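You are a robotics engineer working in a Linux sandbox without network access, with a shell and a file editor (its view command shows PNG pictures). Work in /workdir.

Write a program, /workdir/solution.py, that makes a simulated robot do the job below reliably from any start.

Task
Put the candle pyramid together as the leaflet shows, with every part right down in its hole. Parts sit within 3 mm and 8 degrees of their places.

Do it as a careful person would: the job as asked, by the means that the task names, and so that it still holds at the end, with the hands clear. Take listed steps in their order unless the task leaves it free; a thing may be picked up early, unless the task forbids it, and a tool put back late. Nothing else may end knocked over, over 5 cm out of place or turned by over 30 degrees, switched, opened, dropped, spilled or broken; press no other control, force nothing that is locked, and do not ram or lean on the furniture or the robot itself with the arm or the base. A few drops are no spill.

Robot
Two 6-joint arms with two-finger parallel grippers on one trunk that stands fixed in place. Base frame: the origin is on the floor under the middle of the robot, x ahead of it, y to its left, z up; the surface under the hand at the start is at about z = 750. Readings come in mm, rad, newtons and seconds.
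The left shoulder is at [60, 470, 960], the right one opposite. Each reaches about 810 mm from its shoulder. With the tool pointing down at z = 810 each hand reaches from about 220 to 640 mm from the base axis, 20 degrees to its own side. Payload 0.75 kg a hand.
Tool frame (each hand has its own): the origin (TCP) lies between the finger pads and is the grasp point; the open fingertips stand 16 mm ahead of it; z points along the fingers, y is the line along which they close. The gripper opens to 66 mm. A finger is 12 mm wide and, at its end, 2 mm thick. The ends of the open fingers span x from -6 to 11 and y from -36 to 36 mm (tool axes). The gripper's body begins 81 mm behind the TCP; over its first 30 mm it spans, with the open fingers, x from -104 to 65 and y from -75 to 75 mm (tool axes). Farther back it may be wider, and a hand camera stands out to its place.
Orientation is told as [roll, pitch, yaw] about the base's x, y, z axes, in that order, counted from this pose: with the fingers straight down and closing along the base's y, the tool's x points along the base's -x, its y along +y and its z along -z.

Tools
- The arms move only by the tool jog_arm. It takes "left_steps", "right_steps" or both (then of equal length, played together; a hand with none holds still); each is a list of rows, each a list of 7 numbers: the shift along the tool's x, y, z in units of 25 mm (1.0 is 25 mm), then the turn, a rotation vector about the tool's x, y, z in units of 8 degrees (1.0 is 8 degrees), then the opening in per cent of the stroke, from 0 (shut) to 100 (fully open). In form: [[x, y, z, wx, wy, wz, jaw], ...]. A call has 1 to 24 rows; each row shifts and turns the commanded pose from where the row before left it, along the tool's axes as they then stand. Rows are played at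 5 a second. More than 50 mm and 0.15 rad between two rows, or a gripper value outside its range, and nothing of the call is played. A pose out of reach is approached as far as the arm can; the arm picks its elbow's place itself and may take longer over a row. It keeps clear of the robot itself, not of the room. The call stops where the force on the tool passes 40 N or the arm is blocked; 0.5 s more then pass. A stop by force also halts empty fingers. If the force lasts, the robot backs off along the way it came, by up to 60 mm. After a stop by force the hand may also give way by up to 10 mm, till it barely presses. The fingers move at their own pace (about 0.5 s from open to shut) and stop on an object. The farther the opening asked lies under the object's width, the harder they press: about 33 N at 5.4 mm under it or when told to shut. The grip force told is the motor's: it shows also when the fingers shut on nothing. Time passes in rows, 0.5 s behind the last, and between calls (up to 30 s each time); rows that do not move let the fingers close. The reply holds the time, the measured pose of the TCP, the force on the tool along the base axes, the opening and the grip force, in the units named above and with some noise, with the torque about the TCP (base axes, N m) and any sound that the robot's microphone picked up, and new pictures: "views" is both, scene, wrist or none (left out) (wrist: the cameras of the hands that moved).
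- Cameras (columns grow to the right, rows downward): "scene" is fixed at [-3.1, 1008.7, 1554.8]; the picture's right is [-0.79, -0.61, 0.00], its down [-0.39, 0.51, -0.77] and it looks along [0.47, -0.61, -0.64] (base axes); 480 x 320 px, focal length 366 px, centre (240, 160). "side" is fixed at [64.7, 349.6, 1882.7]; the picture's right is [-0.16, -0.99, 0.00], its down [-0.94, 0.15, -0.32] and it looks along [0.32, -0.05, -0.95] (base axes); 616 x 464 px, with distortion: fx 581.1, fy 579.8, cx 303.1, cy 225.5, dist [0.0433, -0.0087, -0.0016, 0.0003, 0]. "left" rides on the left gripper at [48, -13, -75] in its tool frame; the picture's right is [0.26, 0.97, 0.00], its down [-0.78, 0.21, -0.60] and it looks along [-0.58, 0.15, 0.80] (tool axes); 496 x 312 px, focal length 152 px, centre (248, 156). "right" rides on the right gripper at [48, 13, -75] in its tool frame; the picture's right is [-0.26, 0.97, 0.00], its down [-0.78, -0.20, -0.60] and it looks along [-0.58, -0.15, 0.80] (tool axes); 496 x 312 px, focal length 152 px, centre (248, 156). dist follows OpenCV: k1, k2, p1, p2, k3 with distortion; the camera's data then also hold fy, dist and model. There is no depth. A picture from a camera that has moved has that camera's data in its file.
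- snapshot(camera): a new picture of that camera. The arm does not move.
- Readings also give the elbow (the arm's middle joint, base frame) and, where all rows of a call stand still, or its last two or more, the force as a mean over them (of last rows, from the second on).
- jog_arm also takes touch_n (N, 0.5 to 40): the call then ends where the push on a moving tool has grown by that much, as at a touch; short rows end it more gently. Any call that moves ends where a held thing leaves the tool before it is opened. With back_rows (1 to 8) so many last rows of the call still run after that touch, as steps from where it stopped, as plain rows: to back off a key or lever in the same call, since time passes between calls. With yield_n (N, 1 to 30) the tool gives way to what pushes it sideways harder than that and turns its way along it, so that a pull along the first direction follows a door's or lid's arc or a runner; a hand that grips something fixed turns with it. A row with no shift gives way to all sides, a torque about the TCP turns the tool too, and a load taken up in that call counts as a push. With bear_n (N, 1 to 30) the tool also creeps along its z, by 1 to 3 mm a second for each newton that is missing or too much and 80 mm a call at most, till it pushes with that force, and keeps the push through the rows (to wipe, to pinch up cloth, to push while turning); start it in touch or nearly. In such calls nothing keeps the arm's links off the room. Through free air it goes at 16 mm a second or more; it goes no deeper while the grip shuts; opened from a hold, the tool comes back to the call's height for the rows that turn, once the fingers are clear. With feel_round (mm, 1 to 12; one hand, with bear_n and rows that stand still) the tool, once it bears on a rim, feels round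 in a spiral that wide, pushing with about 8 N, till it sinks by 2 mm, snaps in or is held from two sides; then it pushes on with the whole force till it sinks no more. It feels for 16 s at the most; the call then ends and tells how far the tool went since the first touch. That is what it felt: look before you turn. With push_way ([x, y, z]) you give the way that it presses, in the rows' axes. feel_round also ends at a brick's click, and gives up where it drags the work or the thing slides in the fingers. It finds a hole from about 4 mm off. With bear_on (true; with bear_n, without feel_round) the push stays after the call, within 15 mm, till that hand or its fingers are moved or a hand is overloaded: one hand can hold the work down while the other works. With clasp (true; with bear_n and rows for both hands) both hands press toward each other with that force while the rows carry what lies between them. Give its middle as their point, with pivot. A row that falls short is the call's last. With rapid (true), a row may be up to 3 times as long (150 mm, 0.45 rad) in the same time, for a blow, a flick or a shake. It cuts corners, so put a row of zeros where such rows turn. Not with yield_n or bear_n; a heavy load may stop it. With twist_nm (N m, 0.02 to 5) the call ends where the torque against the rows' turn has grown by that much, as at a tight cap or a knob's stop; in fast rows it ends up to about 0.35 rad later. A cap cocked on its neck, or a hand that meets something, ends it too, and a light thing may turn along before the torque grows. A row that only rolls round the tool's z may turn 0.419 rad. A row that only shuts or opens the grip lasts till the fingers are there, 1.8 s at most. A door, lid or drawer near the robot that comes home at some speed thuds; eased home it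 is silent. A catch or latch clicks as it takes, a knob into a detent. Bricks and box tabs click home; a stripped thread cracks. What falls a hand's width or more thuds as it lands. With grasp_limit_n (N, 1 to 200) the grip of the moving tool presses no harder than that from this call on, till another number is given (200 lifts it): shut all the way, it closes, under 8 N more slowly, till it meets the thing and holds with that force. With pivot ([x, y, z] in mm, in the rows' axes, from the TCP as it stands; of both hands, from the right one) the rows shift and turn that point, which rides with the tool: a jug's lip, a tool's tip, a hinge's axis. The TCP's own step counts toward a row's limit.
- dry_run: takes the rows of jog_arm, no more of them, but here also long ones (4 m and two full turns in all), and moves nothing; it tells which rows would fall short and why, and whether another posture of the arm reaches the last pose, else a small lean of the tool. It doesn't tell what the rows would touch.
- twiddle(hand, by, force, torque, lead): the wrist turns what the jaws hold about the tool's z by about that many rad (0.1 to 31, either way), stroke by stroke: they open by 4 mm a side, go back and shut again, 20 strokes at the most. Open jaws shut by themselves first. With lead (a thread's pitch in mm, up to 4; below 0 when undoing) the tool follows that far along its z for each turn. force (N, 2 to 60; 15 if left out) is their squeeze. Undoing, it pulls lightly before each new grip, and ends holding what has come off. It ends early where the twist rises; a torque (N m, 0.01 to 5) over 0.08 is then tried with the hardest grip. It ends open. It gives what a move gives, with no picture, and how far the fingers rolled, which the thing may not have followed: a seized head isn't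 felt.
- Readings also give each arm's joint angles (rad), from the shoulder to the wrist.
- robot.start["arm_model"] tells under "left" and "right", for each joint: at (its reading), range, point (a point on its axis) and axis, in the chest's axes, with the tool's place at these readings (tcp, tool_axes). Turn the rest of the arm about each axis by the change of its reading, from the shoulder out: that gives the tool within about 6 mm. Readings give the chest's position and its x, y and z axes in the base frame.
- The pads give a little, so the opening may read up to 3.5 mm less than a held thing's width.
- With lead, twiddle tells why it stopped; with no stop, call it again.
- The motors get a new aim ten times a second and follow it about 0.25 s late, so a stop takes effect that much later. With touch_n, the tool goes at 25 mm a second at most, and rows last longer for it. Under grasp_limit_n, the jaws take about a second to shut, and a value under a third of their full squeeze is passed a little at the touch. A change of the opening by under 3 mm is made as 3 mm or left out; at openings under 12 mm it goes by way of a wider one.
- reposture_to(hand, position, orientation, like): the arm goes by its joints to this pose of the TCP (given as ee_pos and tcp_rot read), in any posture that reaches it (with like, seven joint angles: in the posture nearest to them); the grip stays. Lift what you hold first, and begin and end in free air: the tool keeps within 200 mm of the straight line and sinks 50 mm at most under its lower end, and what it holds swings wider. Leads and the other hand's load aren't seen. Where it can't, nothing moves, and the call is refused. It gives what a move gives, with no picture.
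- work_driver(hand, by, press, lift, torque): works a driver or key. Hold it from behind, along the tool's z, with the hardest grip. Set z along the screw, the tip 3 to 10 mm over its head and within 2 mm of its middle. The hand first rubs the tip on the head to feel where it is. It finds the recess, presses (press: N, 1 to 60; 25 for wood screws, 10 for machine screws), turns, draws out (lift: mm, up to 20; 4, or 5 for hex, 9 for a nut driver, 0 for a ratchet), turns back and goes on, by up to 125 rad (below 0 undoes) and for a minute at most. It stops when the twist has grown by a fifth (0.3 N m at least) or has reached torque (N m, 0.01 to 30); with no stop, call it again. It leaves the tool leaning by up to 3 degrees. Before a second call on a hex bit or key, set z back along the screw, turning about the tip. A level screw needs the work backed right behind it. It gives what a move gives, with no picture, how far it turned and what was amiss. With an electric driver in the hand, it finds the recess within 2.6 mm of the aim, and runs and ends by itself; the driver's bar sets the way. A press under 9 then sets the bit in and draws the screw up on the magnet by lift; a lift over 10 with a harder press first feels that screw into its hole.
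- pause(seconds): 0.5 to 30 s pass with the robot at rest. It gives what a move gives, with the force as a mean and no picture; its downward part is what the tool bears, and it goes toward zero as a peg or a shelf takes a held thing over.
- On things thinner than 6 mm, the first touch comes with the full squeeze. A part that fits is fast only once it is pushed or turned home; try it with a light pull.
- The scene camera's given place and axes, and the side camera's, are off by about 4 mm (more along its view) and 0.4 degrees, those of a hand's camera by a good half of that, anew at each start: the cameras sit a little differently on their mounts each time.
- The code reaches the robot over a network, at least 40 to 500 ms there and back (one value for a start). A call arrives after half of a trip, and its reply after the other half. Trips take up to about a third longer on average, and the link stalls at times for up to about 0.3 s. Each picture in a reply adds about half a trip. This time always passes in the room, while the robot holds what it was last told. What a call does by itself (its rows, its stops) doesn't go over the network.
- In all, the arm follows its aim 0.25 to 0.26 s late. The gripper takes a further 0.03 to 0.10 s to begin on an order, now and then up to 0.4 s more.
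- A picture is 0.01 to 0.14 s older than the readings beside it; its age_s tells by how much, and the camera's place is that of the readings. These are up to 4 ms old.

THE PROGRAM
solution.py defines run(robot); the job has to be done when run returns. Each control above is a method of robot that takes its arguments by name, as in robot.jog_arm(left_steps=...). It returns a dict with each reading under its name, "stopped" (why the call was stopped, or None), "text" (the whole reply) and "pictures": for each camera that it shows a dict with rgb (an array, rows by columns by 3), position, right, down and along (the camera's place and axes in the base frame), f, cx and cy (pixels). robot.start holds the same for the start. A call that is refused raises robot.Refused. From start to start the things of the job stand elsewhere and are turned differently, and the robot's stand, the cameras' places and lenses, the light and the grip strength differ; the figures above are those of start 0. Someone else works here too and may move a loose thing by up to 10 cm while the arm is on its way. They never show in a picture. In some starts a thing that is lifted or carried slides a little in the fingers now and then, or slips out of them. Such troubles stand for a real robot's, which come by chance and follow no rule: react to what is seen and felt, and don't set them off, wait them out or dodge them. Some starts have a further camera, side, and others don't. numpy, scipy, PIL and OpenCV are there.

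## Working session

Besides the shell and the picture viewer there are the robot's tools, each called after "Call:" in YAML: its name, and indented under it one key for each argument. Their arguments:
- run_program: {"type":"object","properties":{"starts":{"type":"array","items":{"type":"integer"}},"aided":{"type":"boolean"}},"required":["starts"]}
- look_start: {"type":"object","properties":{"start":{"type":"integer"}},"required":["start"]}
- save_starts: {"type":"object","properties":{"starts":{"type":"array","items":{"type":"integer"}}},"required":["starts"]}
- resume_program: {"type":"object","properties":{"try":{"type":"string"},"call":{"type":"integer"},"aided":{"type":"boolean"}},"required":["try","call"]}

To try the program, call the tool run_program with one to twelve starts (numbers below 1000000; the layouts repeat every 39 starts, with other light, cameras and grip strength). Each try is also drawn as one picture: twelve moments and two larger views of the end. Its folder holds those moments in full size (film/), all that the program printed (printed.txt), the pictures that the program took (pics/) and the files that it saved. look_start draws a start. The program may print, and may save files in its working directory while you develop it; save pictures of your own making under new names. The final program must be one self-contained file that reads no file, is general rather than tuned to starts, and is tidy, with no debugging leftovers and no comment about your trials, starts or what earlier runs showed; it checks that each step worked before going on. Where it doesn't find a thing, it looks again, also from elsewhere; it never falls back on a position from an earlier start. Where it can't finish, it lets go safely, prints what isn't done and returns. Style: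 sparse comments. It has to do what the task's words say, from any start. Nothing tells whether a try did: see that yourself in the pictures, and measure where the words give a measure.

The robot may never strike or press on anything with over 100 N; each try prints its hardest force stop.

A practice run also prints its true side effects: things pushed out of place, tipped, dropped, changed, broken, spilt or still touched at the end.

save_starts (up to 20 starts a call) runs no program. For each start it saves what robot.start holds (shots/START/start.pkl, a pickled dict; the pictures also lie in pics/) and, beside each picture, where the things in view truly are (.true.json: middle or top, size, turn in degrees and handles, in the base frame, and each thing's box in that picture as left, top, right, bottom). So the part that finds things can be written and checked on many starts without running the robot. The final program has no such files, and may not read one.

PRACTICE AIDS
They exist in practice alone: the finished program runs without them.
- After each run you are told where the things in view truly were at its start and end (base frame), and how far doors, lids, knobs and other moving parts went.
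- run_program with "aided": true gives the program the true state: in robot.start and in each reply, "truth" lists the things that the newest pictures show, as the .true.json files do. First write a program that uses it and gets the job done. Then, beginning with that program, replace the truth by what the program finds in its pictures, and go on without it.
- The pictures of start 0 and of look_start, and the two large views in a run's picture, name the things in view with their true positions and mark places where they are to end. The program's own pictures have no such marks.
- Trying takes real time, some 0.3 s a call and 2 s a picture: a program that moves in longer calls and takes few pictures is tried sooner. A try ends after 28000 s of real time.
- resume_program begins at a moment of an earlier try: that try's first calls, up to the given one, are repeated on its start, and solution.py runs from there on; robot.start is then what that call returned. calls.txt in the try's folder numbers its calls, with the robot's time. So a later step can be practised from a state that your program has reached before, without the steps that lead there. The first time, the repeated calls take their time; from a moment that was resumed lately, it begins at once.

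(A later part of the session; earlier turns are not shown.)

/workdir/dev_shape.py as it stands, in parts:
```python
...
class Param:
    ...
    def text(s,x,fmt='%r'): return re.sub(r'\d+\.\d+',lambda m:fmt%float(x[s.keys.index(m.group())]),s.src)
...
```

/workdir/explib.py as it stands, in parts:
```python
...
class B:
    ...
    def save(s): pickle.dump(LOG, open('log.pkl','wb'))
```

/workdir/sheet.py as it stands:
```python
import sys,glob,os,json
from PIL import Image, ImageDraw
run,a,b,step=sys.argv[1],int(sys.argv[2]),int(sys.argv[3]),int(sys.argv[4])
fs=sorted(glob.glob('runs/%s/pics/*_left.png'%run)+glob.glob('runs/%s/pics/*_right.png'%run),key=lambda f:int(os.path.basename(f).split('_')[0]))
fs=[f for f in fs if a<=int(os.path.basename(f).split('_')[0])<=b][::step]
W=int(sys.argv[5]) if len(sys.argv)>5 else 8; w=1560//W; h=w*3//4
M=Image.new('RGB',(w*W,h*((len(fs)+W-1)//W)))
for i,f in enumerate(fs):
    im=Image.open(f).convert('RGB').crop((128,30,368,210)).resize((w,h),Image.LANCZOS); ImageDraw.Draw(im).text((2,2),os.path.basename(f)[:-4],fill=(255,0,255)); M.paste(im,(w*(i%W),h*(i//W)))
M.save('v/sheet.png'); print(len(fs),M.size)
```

View /workdir/v/last_a.png

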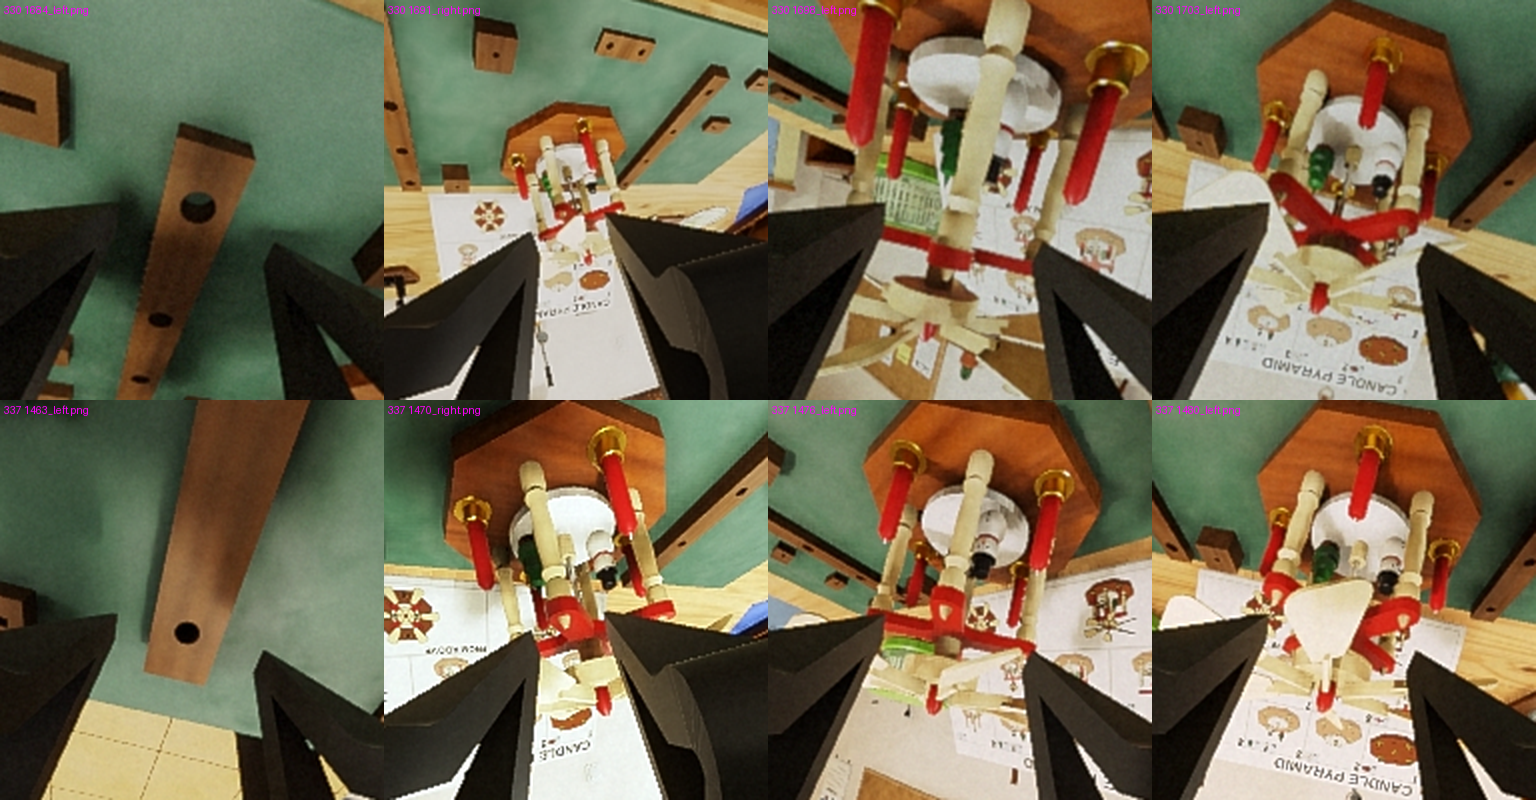

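View /workdir/v/big0.png

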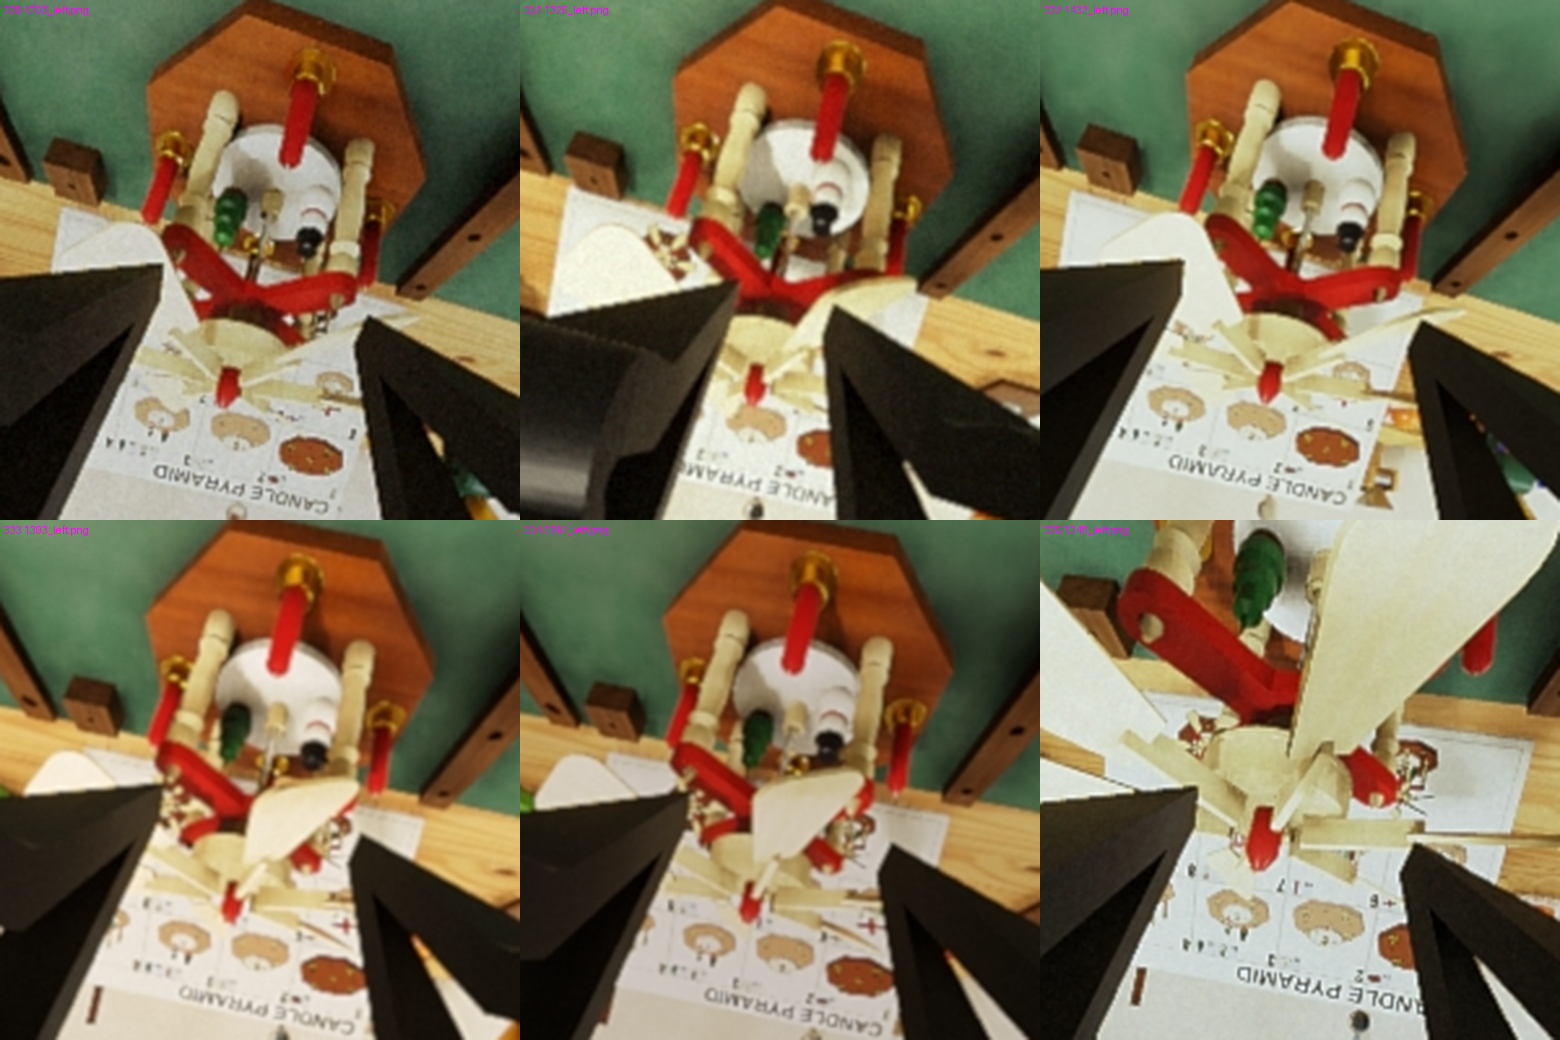

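View /workdir/v/big1.png

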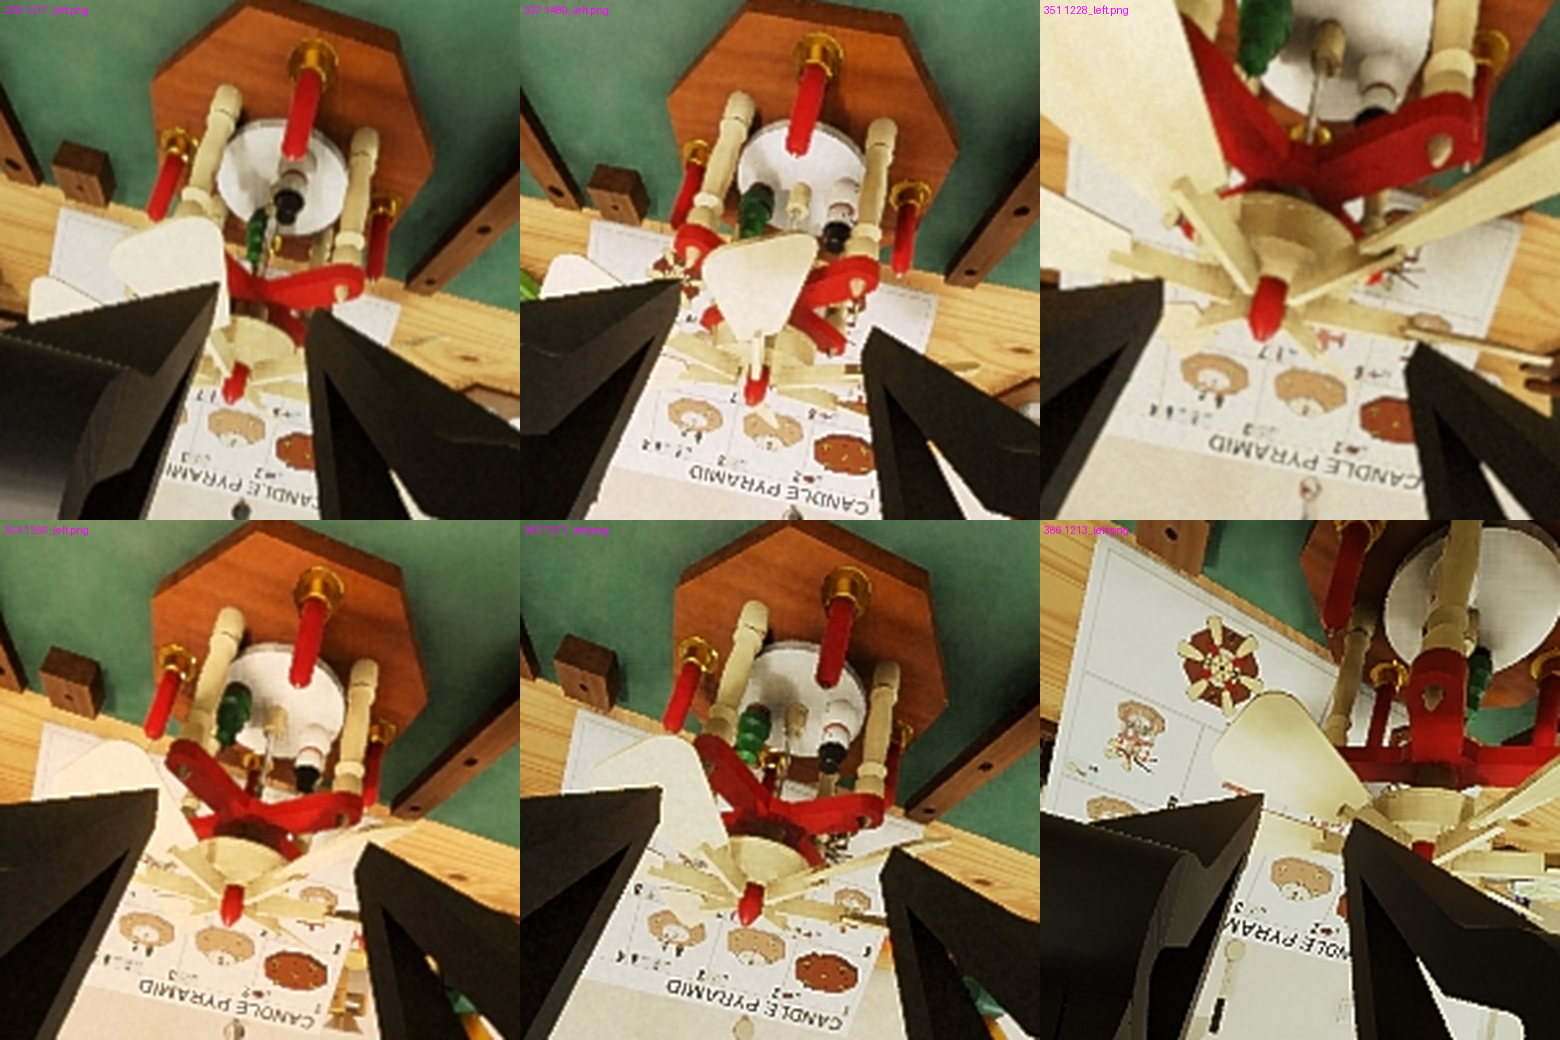

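```bash
cd /workdir && cat > rotors.py <<'EOF'
import glob,os
import numpy as np
from PIL import Image, ImageDraw
runs=sorted(glob.glob('runs/046_*'))
hubs=[(149,105),(149,68),(147,124),(311,58),(148,118),(182,134),(224,80),(197,103),(228,111),(218,185),(160,82),(187,124)]
for part in range(2):
    M=Image.new('RGB',(520*3,440*2))
    for i in range(6):
        r=runs[part*6+i]; hx,hy=hubs[part*6+i]
        f=sorted(glob.glob(r+'/film/*.png'))[-1]; im=Image.open(f).convert('RGB'); w,h=im.size
        x=.27*w+hx/384*.4*w; y=.22*h+hy/352*.55*h
        a=.115*w; b=a*440/520
        t=im.crop((int(x-a),int(y-b*.9),int(x+a),int(y+b*1.1))).resize((520,440),Image.LANCZOS)
        q=np.asarray(t).astype(float)
        g=q.mean(2,keepdims=True)
        q=np.clip(g+(q-g)*1.8,0,255)
        q=255*(q/255)**1.6
        t=Image.fromarray(q.astype('uint8'))
        ImageDraw.Draw(t).text((4,4),r[-3:],fill=(255,0,255))
        M.paste(t,(520*(i%3),440*(i//3)))
    M.save('v/rot%d.png'%part)
print(im.size)
EOF
python rotors.py; for r in runs/044_* runs/046_*; do echo "== $r"; cat $r/printed.txt | cut -c1-160 | head -12; done
```

```text
(640, 400)
== runs/044_start300
trouble: the grip on the vane is wrong
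trouble: the grip on the vane is wrong
trouble: the grip on the vane is wrong
trouble: the grip on the vane is wrong
trouble: the grip on the vane is wrong
the pyramid is complete
== runs/044_start301
the pyramid is complete
== runs/044_start302
trouble: the vane is not where it was
the pyramid is complete
== runs/044_start303
the pyramid is complete
== runs/044_start304
trouble: out of the reach of the left arm
the pyramid is complete
== runs/044_start305
the pyramid is complete
== runs/044_start306
the pyramid is complete
== runs/044_start307
the pyramid is complete
== runs/044_start308
trouble: the vane hangs badly in the hand
the pyramid is complete
== runs/044_start309
the pyramid is complete
== runs/044_start310
the pyramid is complete
== runs/044_start311
trouble: the hands have no place to meet
the pyramid is complete
== runs/046_start330
trouble: the vane hangs badly in the hand
the pyramid is complete
== runs/046_start331
trouble: the hub shaft is not where it was
trouble: the hub shaft is not where it was
the pyramid is complete
== runs/046_start332
the pyramid is complete
== runs/046_start333
trouble: the hub shaft is not where it was
the pyramid is complete
== runs/046_start334
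the pyramid is complete
== runs/046_start335
trouble: the vane is not right down
the pyramid is complete
== runs/046_start336
trouble: the hub shaft is not where it was
the pyramid is complete
== runs/046_start337
the pyramid is complete
== runs/046_start351
the pyramid is complete
== runs/046_start354
the pyramid is complete
== runs/046_start363
trouble: the hands have no place to meet
the pyramid is complete
== runs/046_start366
trouble: the hub shaft is not where it was
the pyramid is complete
```

View /workdir/v/rot0.png

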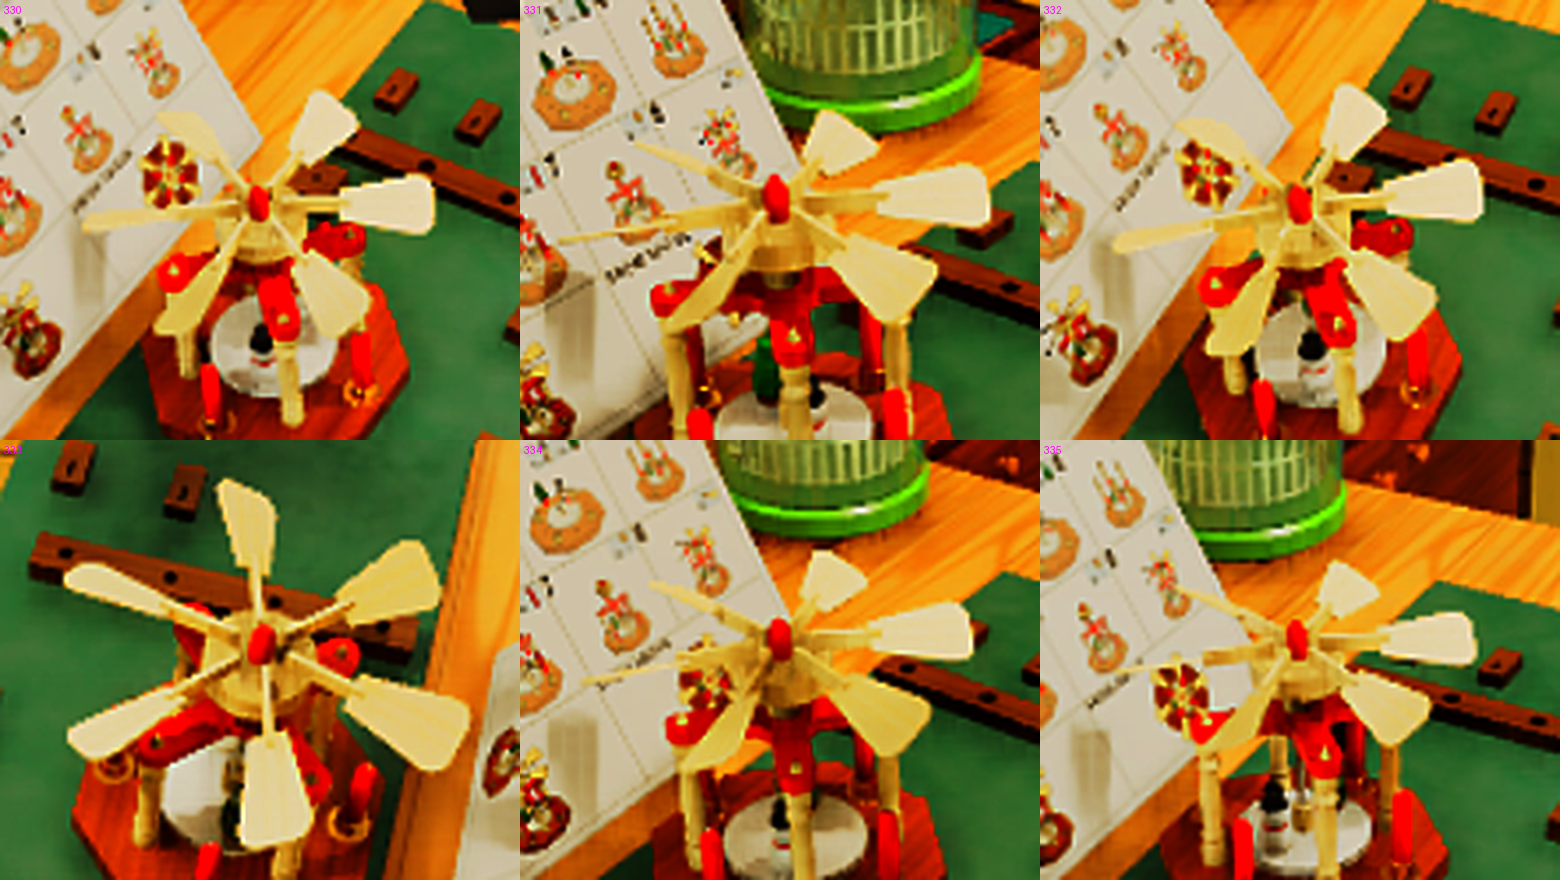

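View /workdir/v/rot1.png

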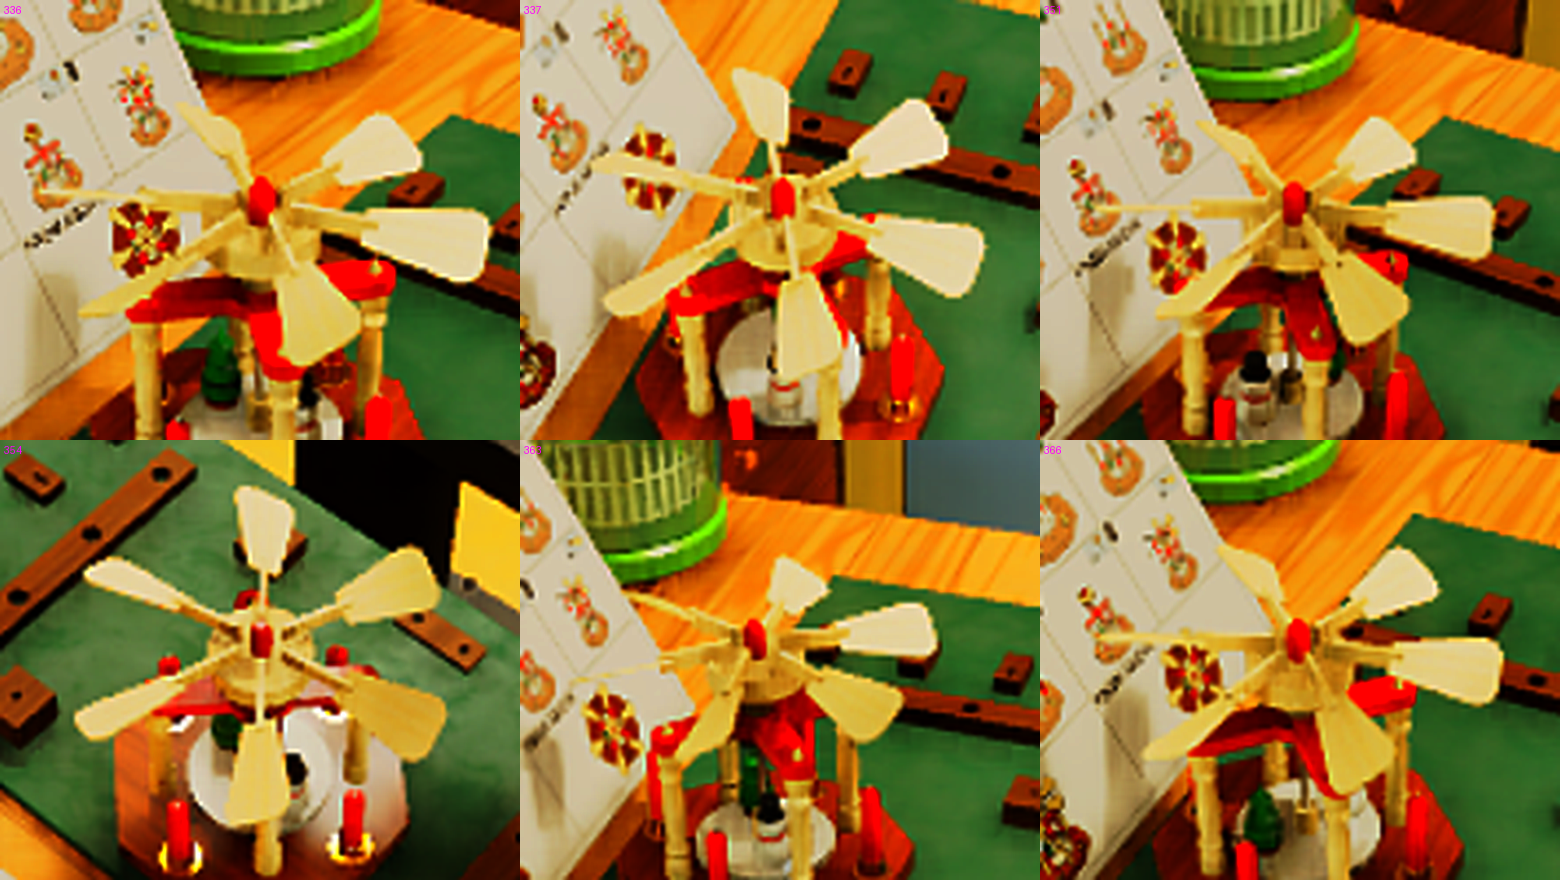

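```bash
cd /workdir && head -5 runs/046_start331/calls.txt | cut -c1-250; grep -il 'thud\|sound\|left the tool\|leaves' runs/04[46]_*/calls.txt; grep -n "is not where it was" solution.py; grep -n "hangs badly" solution.py; ls runs/046_start331/film runs/046_start333/film runs/046_start336/film runs/046_start366/film
```

```text
1 1.9 s jog_arm
2 3.8 s jog_arm
3 5.8 s jog_arm
4 6.5 s snapshot
5 6.8 s snapshot
909:        super().__init__('the %s is not where it was' % part.kind.name)
2338:                raise Trouble('the %s hangs badly in the hand' % self.part.kind.name)
runs/046_start331/film:
00_0s.png
01_43s.png
02_135s.png
03_222s.png
04_342s.png
05_525s.png
06_773s.png
07_907s.png
08_1071s.png
09_1284s.png
10_1752s.png
11_2009s.png

runs/046_start333/film:
00_0s.png
01_60s.png
02_135s.png
03_202s.png
04_309s.png
05_475s.png
06_716s.png
07_824s.png
08_1021s.png
09_1262s.png
10_1732s.png
11_1873s.png

runs/046_start336/film:
00_0s.png
01_42s.png
02_132s.png
03_203s.png
04_316s.png
05_598s.png
06_754s.png
07_1038s.png
08_1234s.png
09_1437s.png
10_1922s.png
11_2008s.png

runs/046_start366/film:
00_0s.png
01_41s.png
02_109s.png
03_172s.png
04_269s.png
05_414s.png
06_644s.png
07_772s.png
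08_955s.png
09_1192s.png
10_1464s.png
11_1733s.png
```

```bash
cd /workdir && for s in 331 333 336 366 334; do echo $s; wc -l runs/046_start$s/calls.txt; awk '{print $3,$4,$5,$6,$7,$8}' runs/046_start$s/calls.txt | sed 's/[0-9.]\+//g' | sort | uniq -c | sort -rn | head -8; done
```

```text
331
1264 runs/046_start331/calls.txt
    803 s jog_arm    
    317 s snapshot    
    144 s reposture_to    
333
1334 runs/046_start333/calls.txt
    857 s jog_arm    
    333 s snapshot    
    144 s reposture_to    
336
1257 runs/046_start336/calls.txt
    787 s jog_arm    
    325 s snapshot    
    145 s reposture_to    
366
1154 runs/046_start366/calls.txt
    728 s jog_arm    
    300 s snapshot    
    126 s reposture_to    
334
1230 runs/046_start334/calls.txt
    800 s jog_arm    
    302 s snapshot    
    128 s reposture_to    
```

```bash
cd /workdir && cat > filmrow.py <<'EOF'
import sys,glob,os
from PIL import Image, ImageDraw
starts=sys.argv[1:]
M=Image.new('RGB',(390*4,330*len(starts)))
for j,s in enumerate(starts):
    r=glob.glob('runs/04[46]_start'+s)[0]
    fs=sorted(glob.glob(r+'/film/*.png'))[5:9]
    for i,f in enumerate(fs):
        im=Image.open(f).convert('RGB'); w,h=im.size
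        t=im.crop((int(.25*w),int(.1*h),int(.75*w),int(.8*h))).resize((390,330),Image.LANCZOS)
        ImageDraw.Draw(t).text((4,4),s+' '+os.path.basename(f),fill=(255,0,255))
        M.paste(t,(390*i,330*j))
M.save('v/row.png')
EOF
python filmrow.py 331 333 336 366; python sheet.py 046_start331 520 860 3 8
```

```text
27 (1560, 584)
```

View /workdir/v/sheet.png

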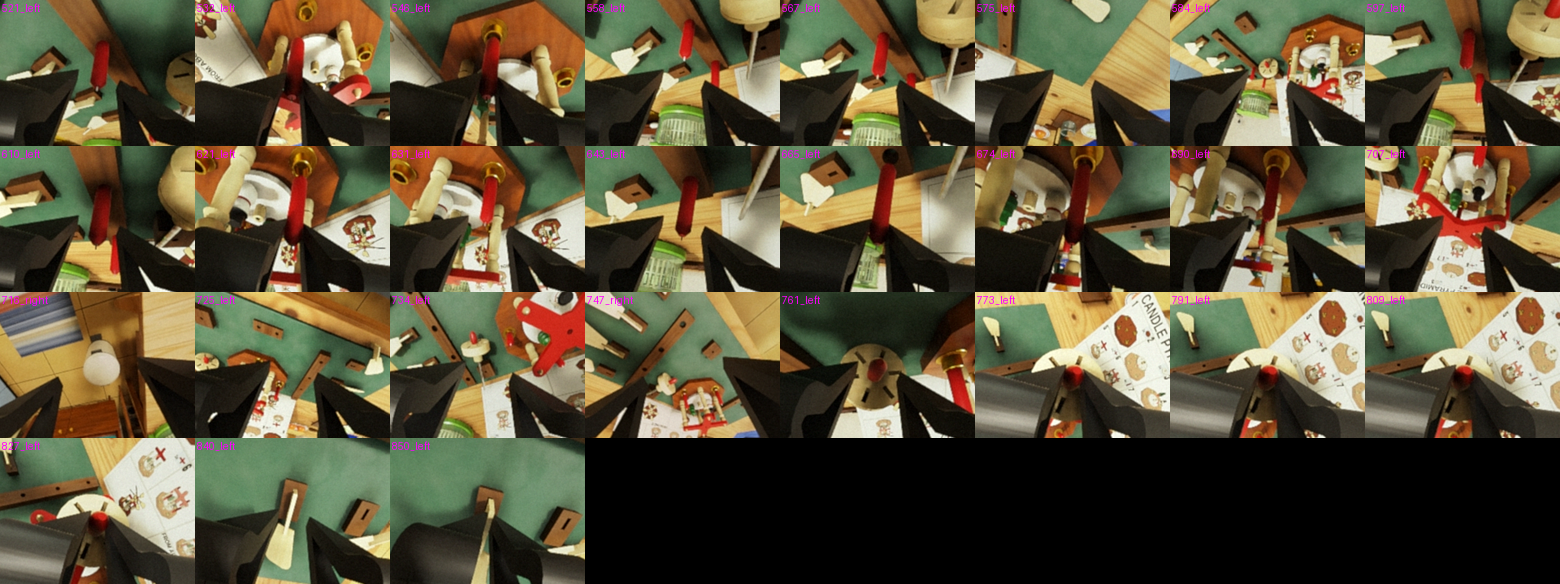

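```bash
cd /workdir && python sheet.py 046_start331 700 775 1 6; cp v/sheet.png v/sheet331.png; sed -n 900,912p solution.py; grep -n "Lost(" solution.py
```

```text
20 (1560, 780)

class Trouble(Exception):
    pass


class Lost(Trouble):
    """A part isn't where it was believed to be."""

    def __init__(self, part):
        super().__init__('the %s is not where it was' % part.kind.name)
        self.part = part


905:class Lost(Trouble):
998:                raise Lost(self.held(arm))
1979:        raise Lost(part)
2053:        raise Lost(part)
2137:                raise Lost(part)
2448:        raise Lost(part)
```

View /workdir/v/sheet331.png

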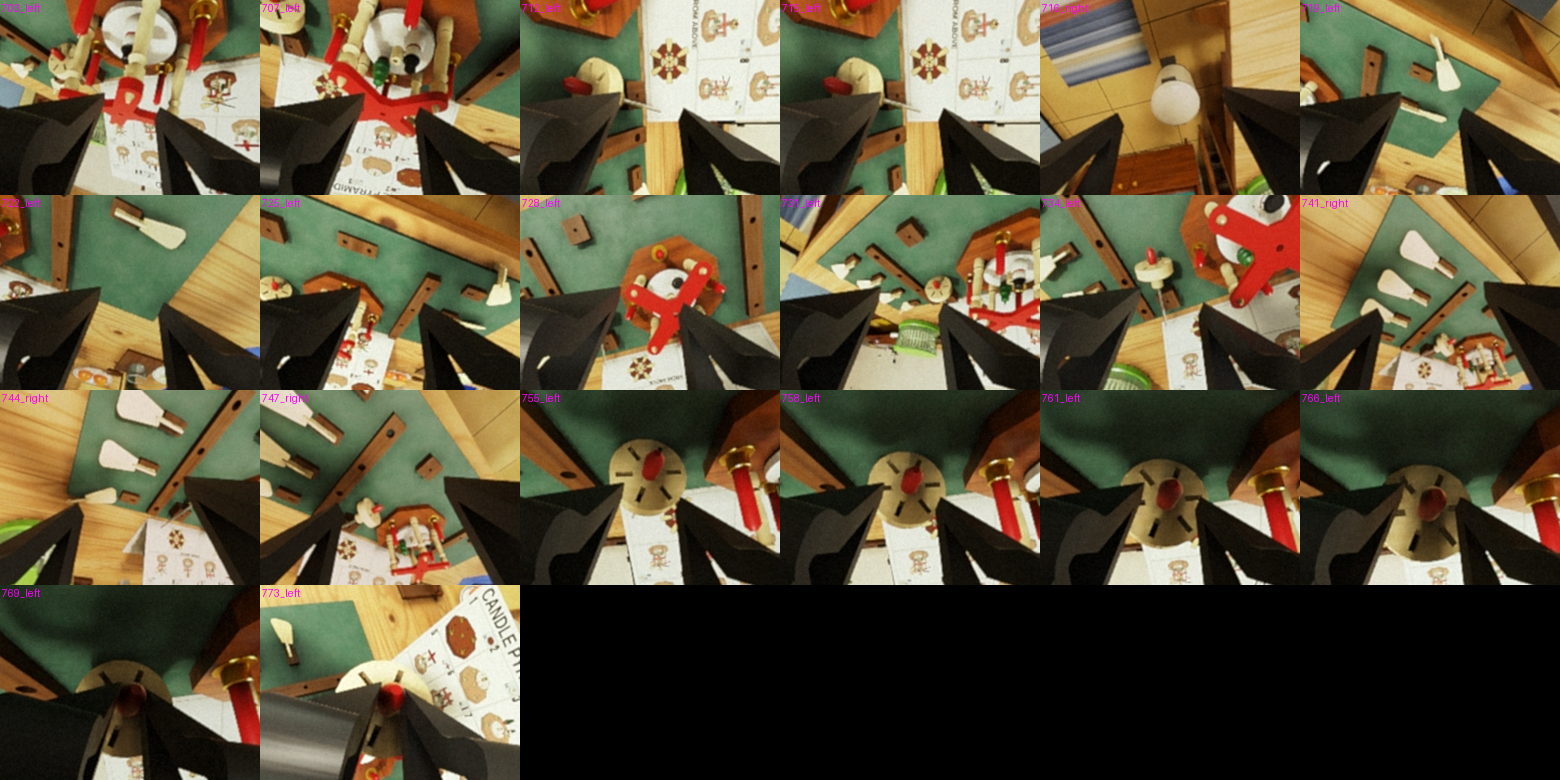

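View /workdir/v/row.png

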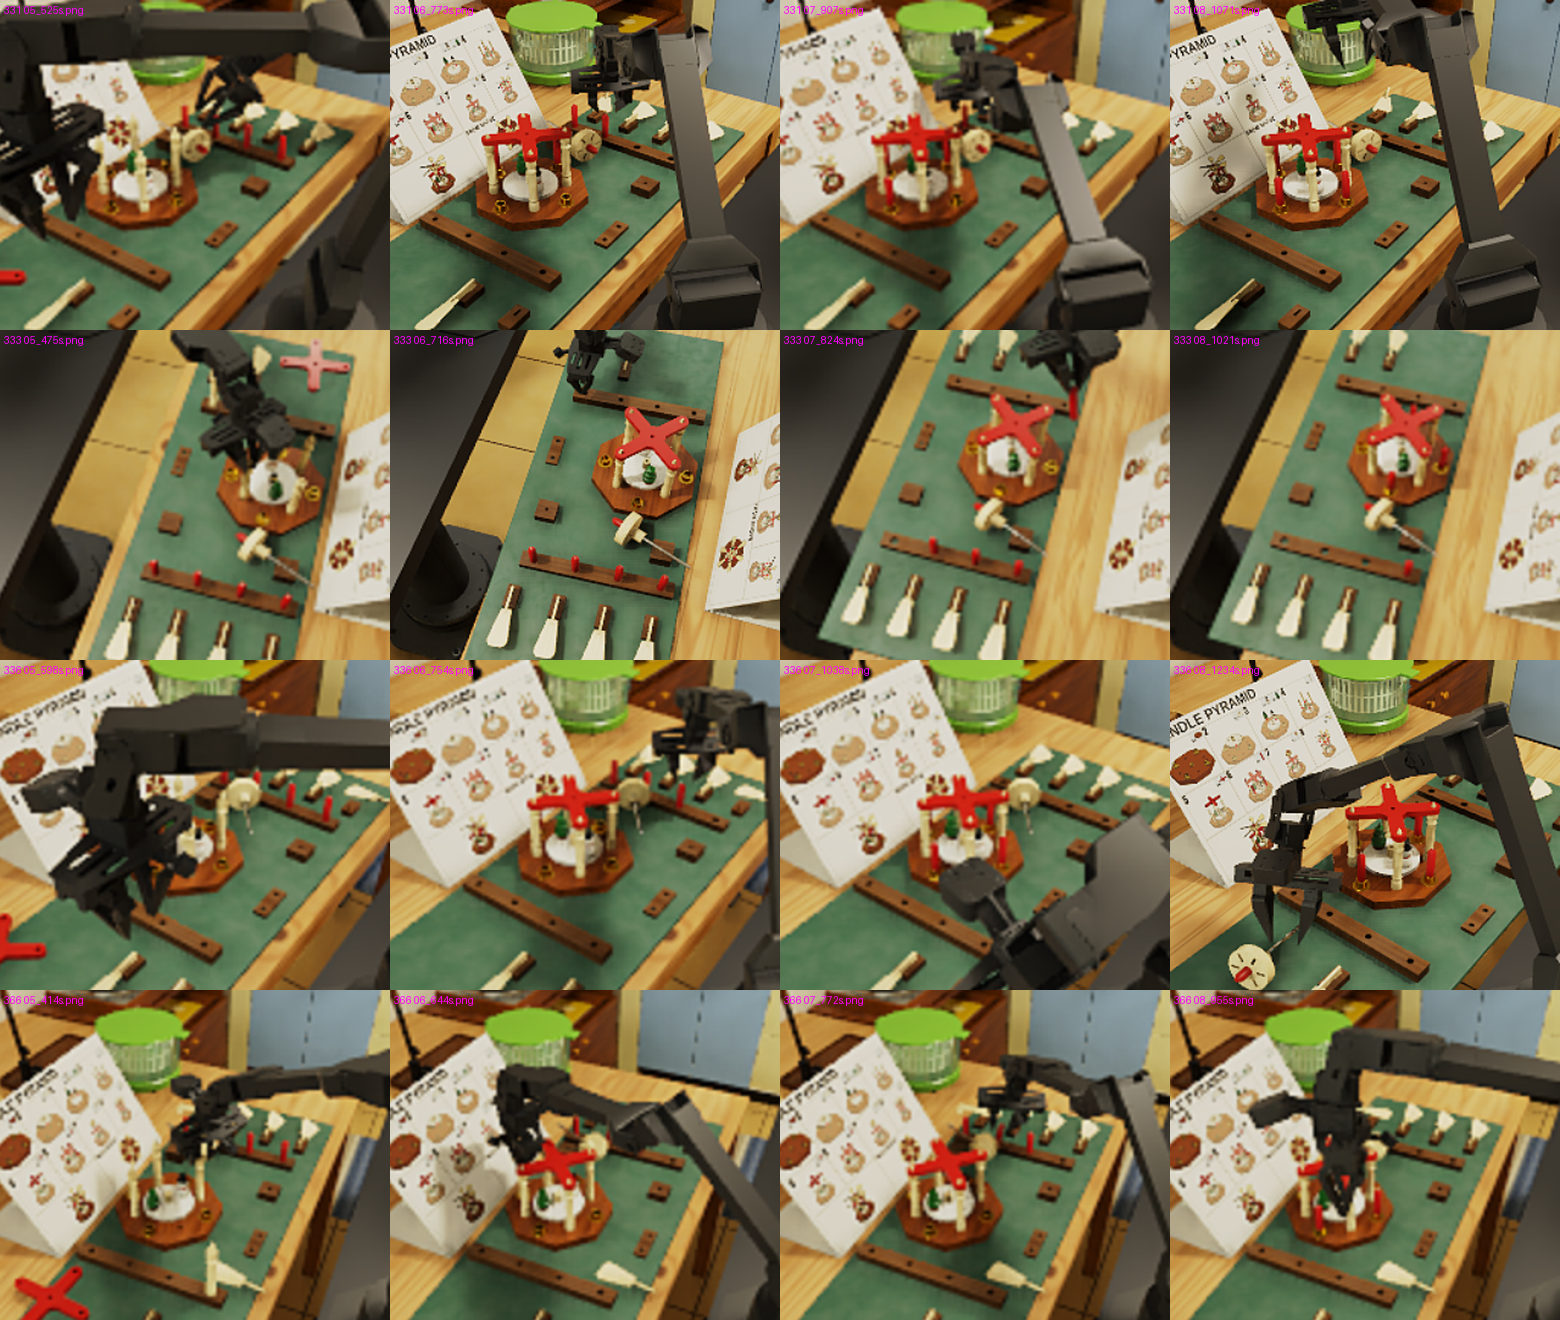

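```bash
cd /workdir && sed -i 's/\[5:9\]/[0:5]/; s/390\*4/312*5/; s/390,330/312,264/; s/330\*len/264*len/; s/390\*i,330\*j/312*i,264*j/' filmrow.py && python filmrow.py 331 333 336 366 && python sheet.py 046_start336 640 800 1 8
```

```text
43 (1560, 876)
```

View /workdir/v/row.png

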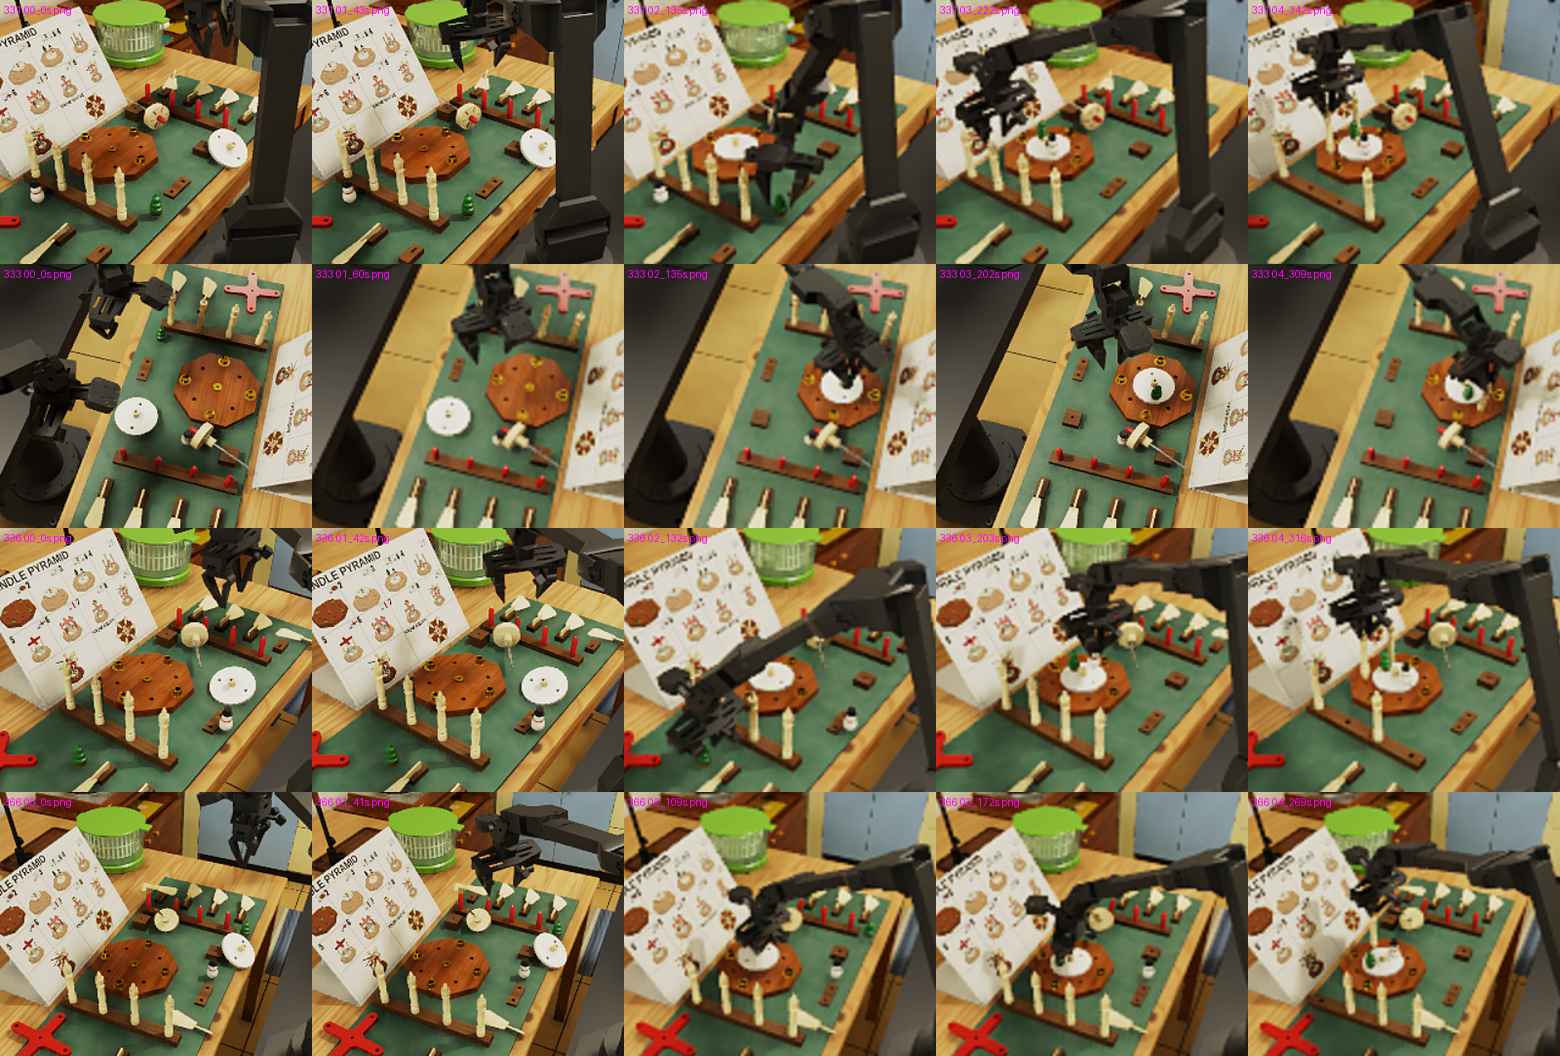

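View /workdir/v/sheet.png

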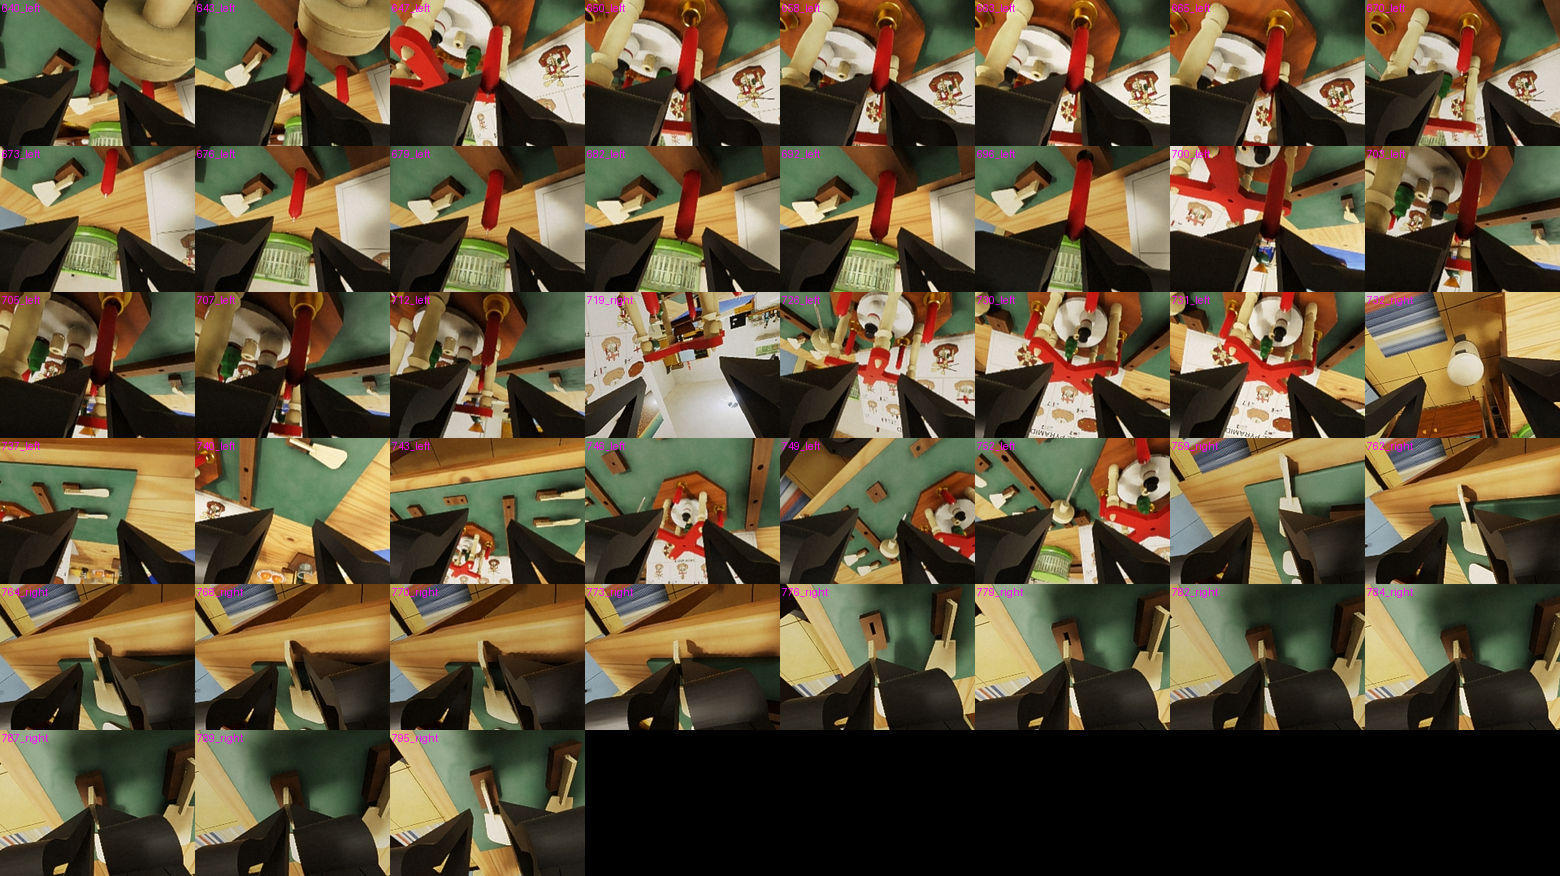

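```bash
cd /workdir && python sheet.py 046_start336 795 960 1 8; cp v/sheet.png v/s336.png; python sheet.py 046_start333 730 920 1 8; cp v/sheet.png v/s333.png; python sheet.py 046_start366 640 830 1 8; cp v/sheet.png v/s366.png
```

```text
36 (1560, 730)
47 (1560, 876)
43 (1560, 876)
```

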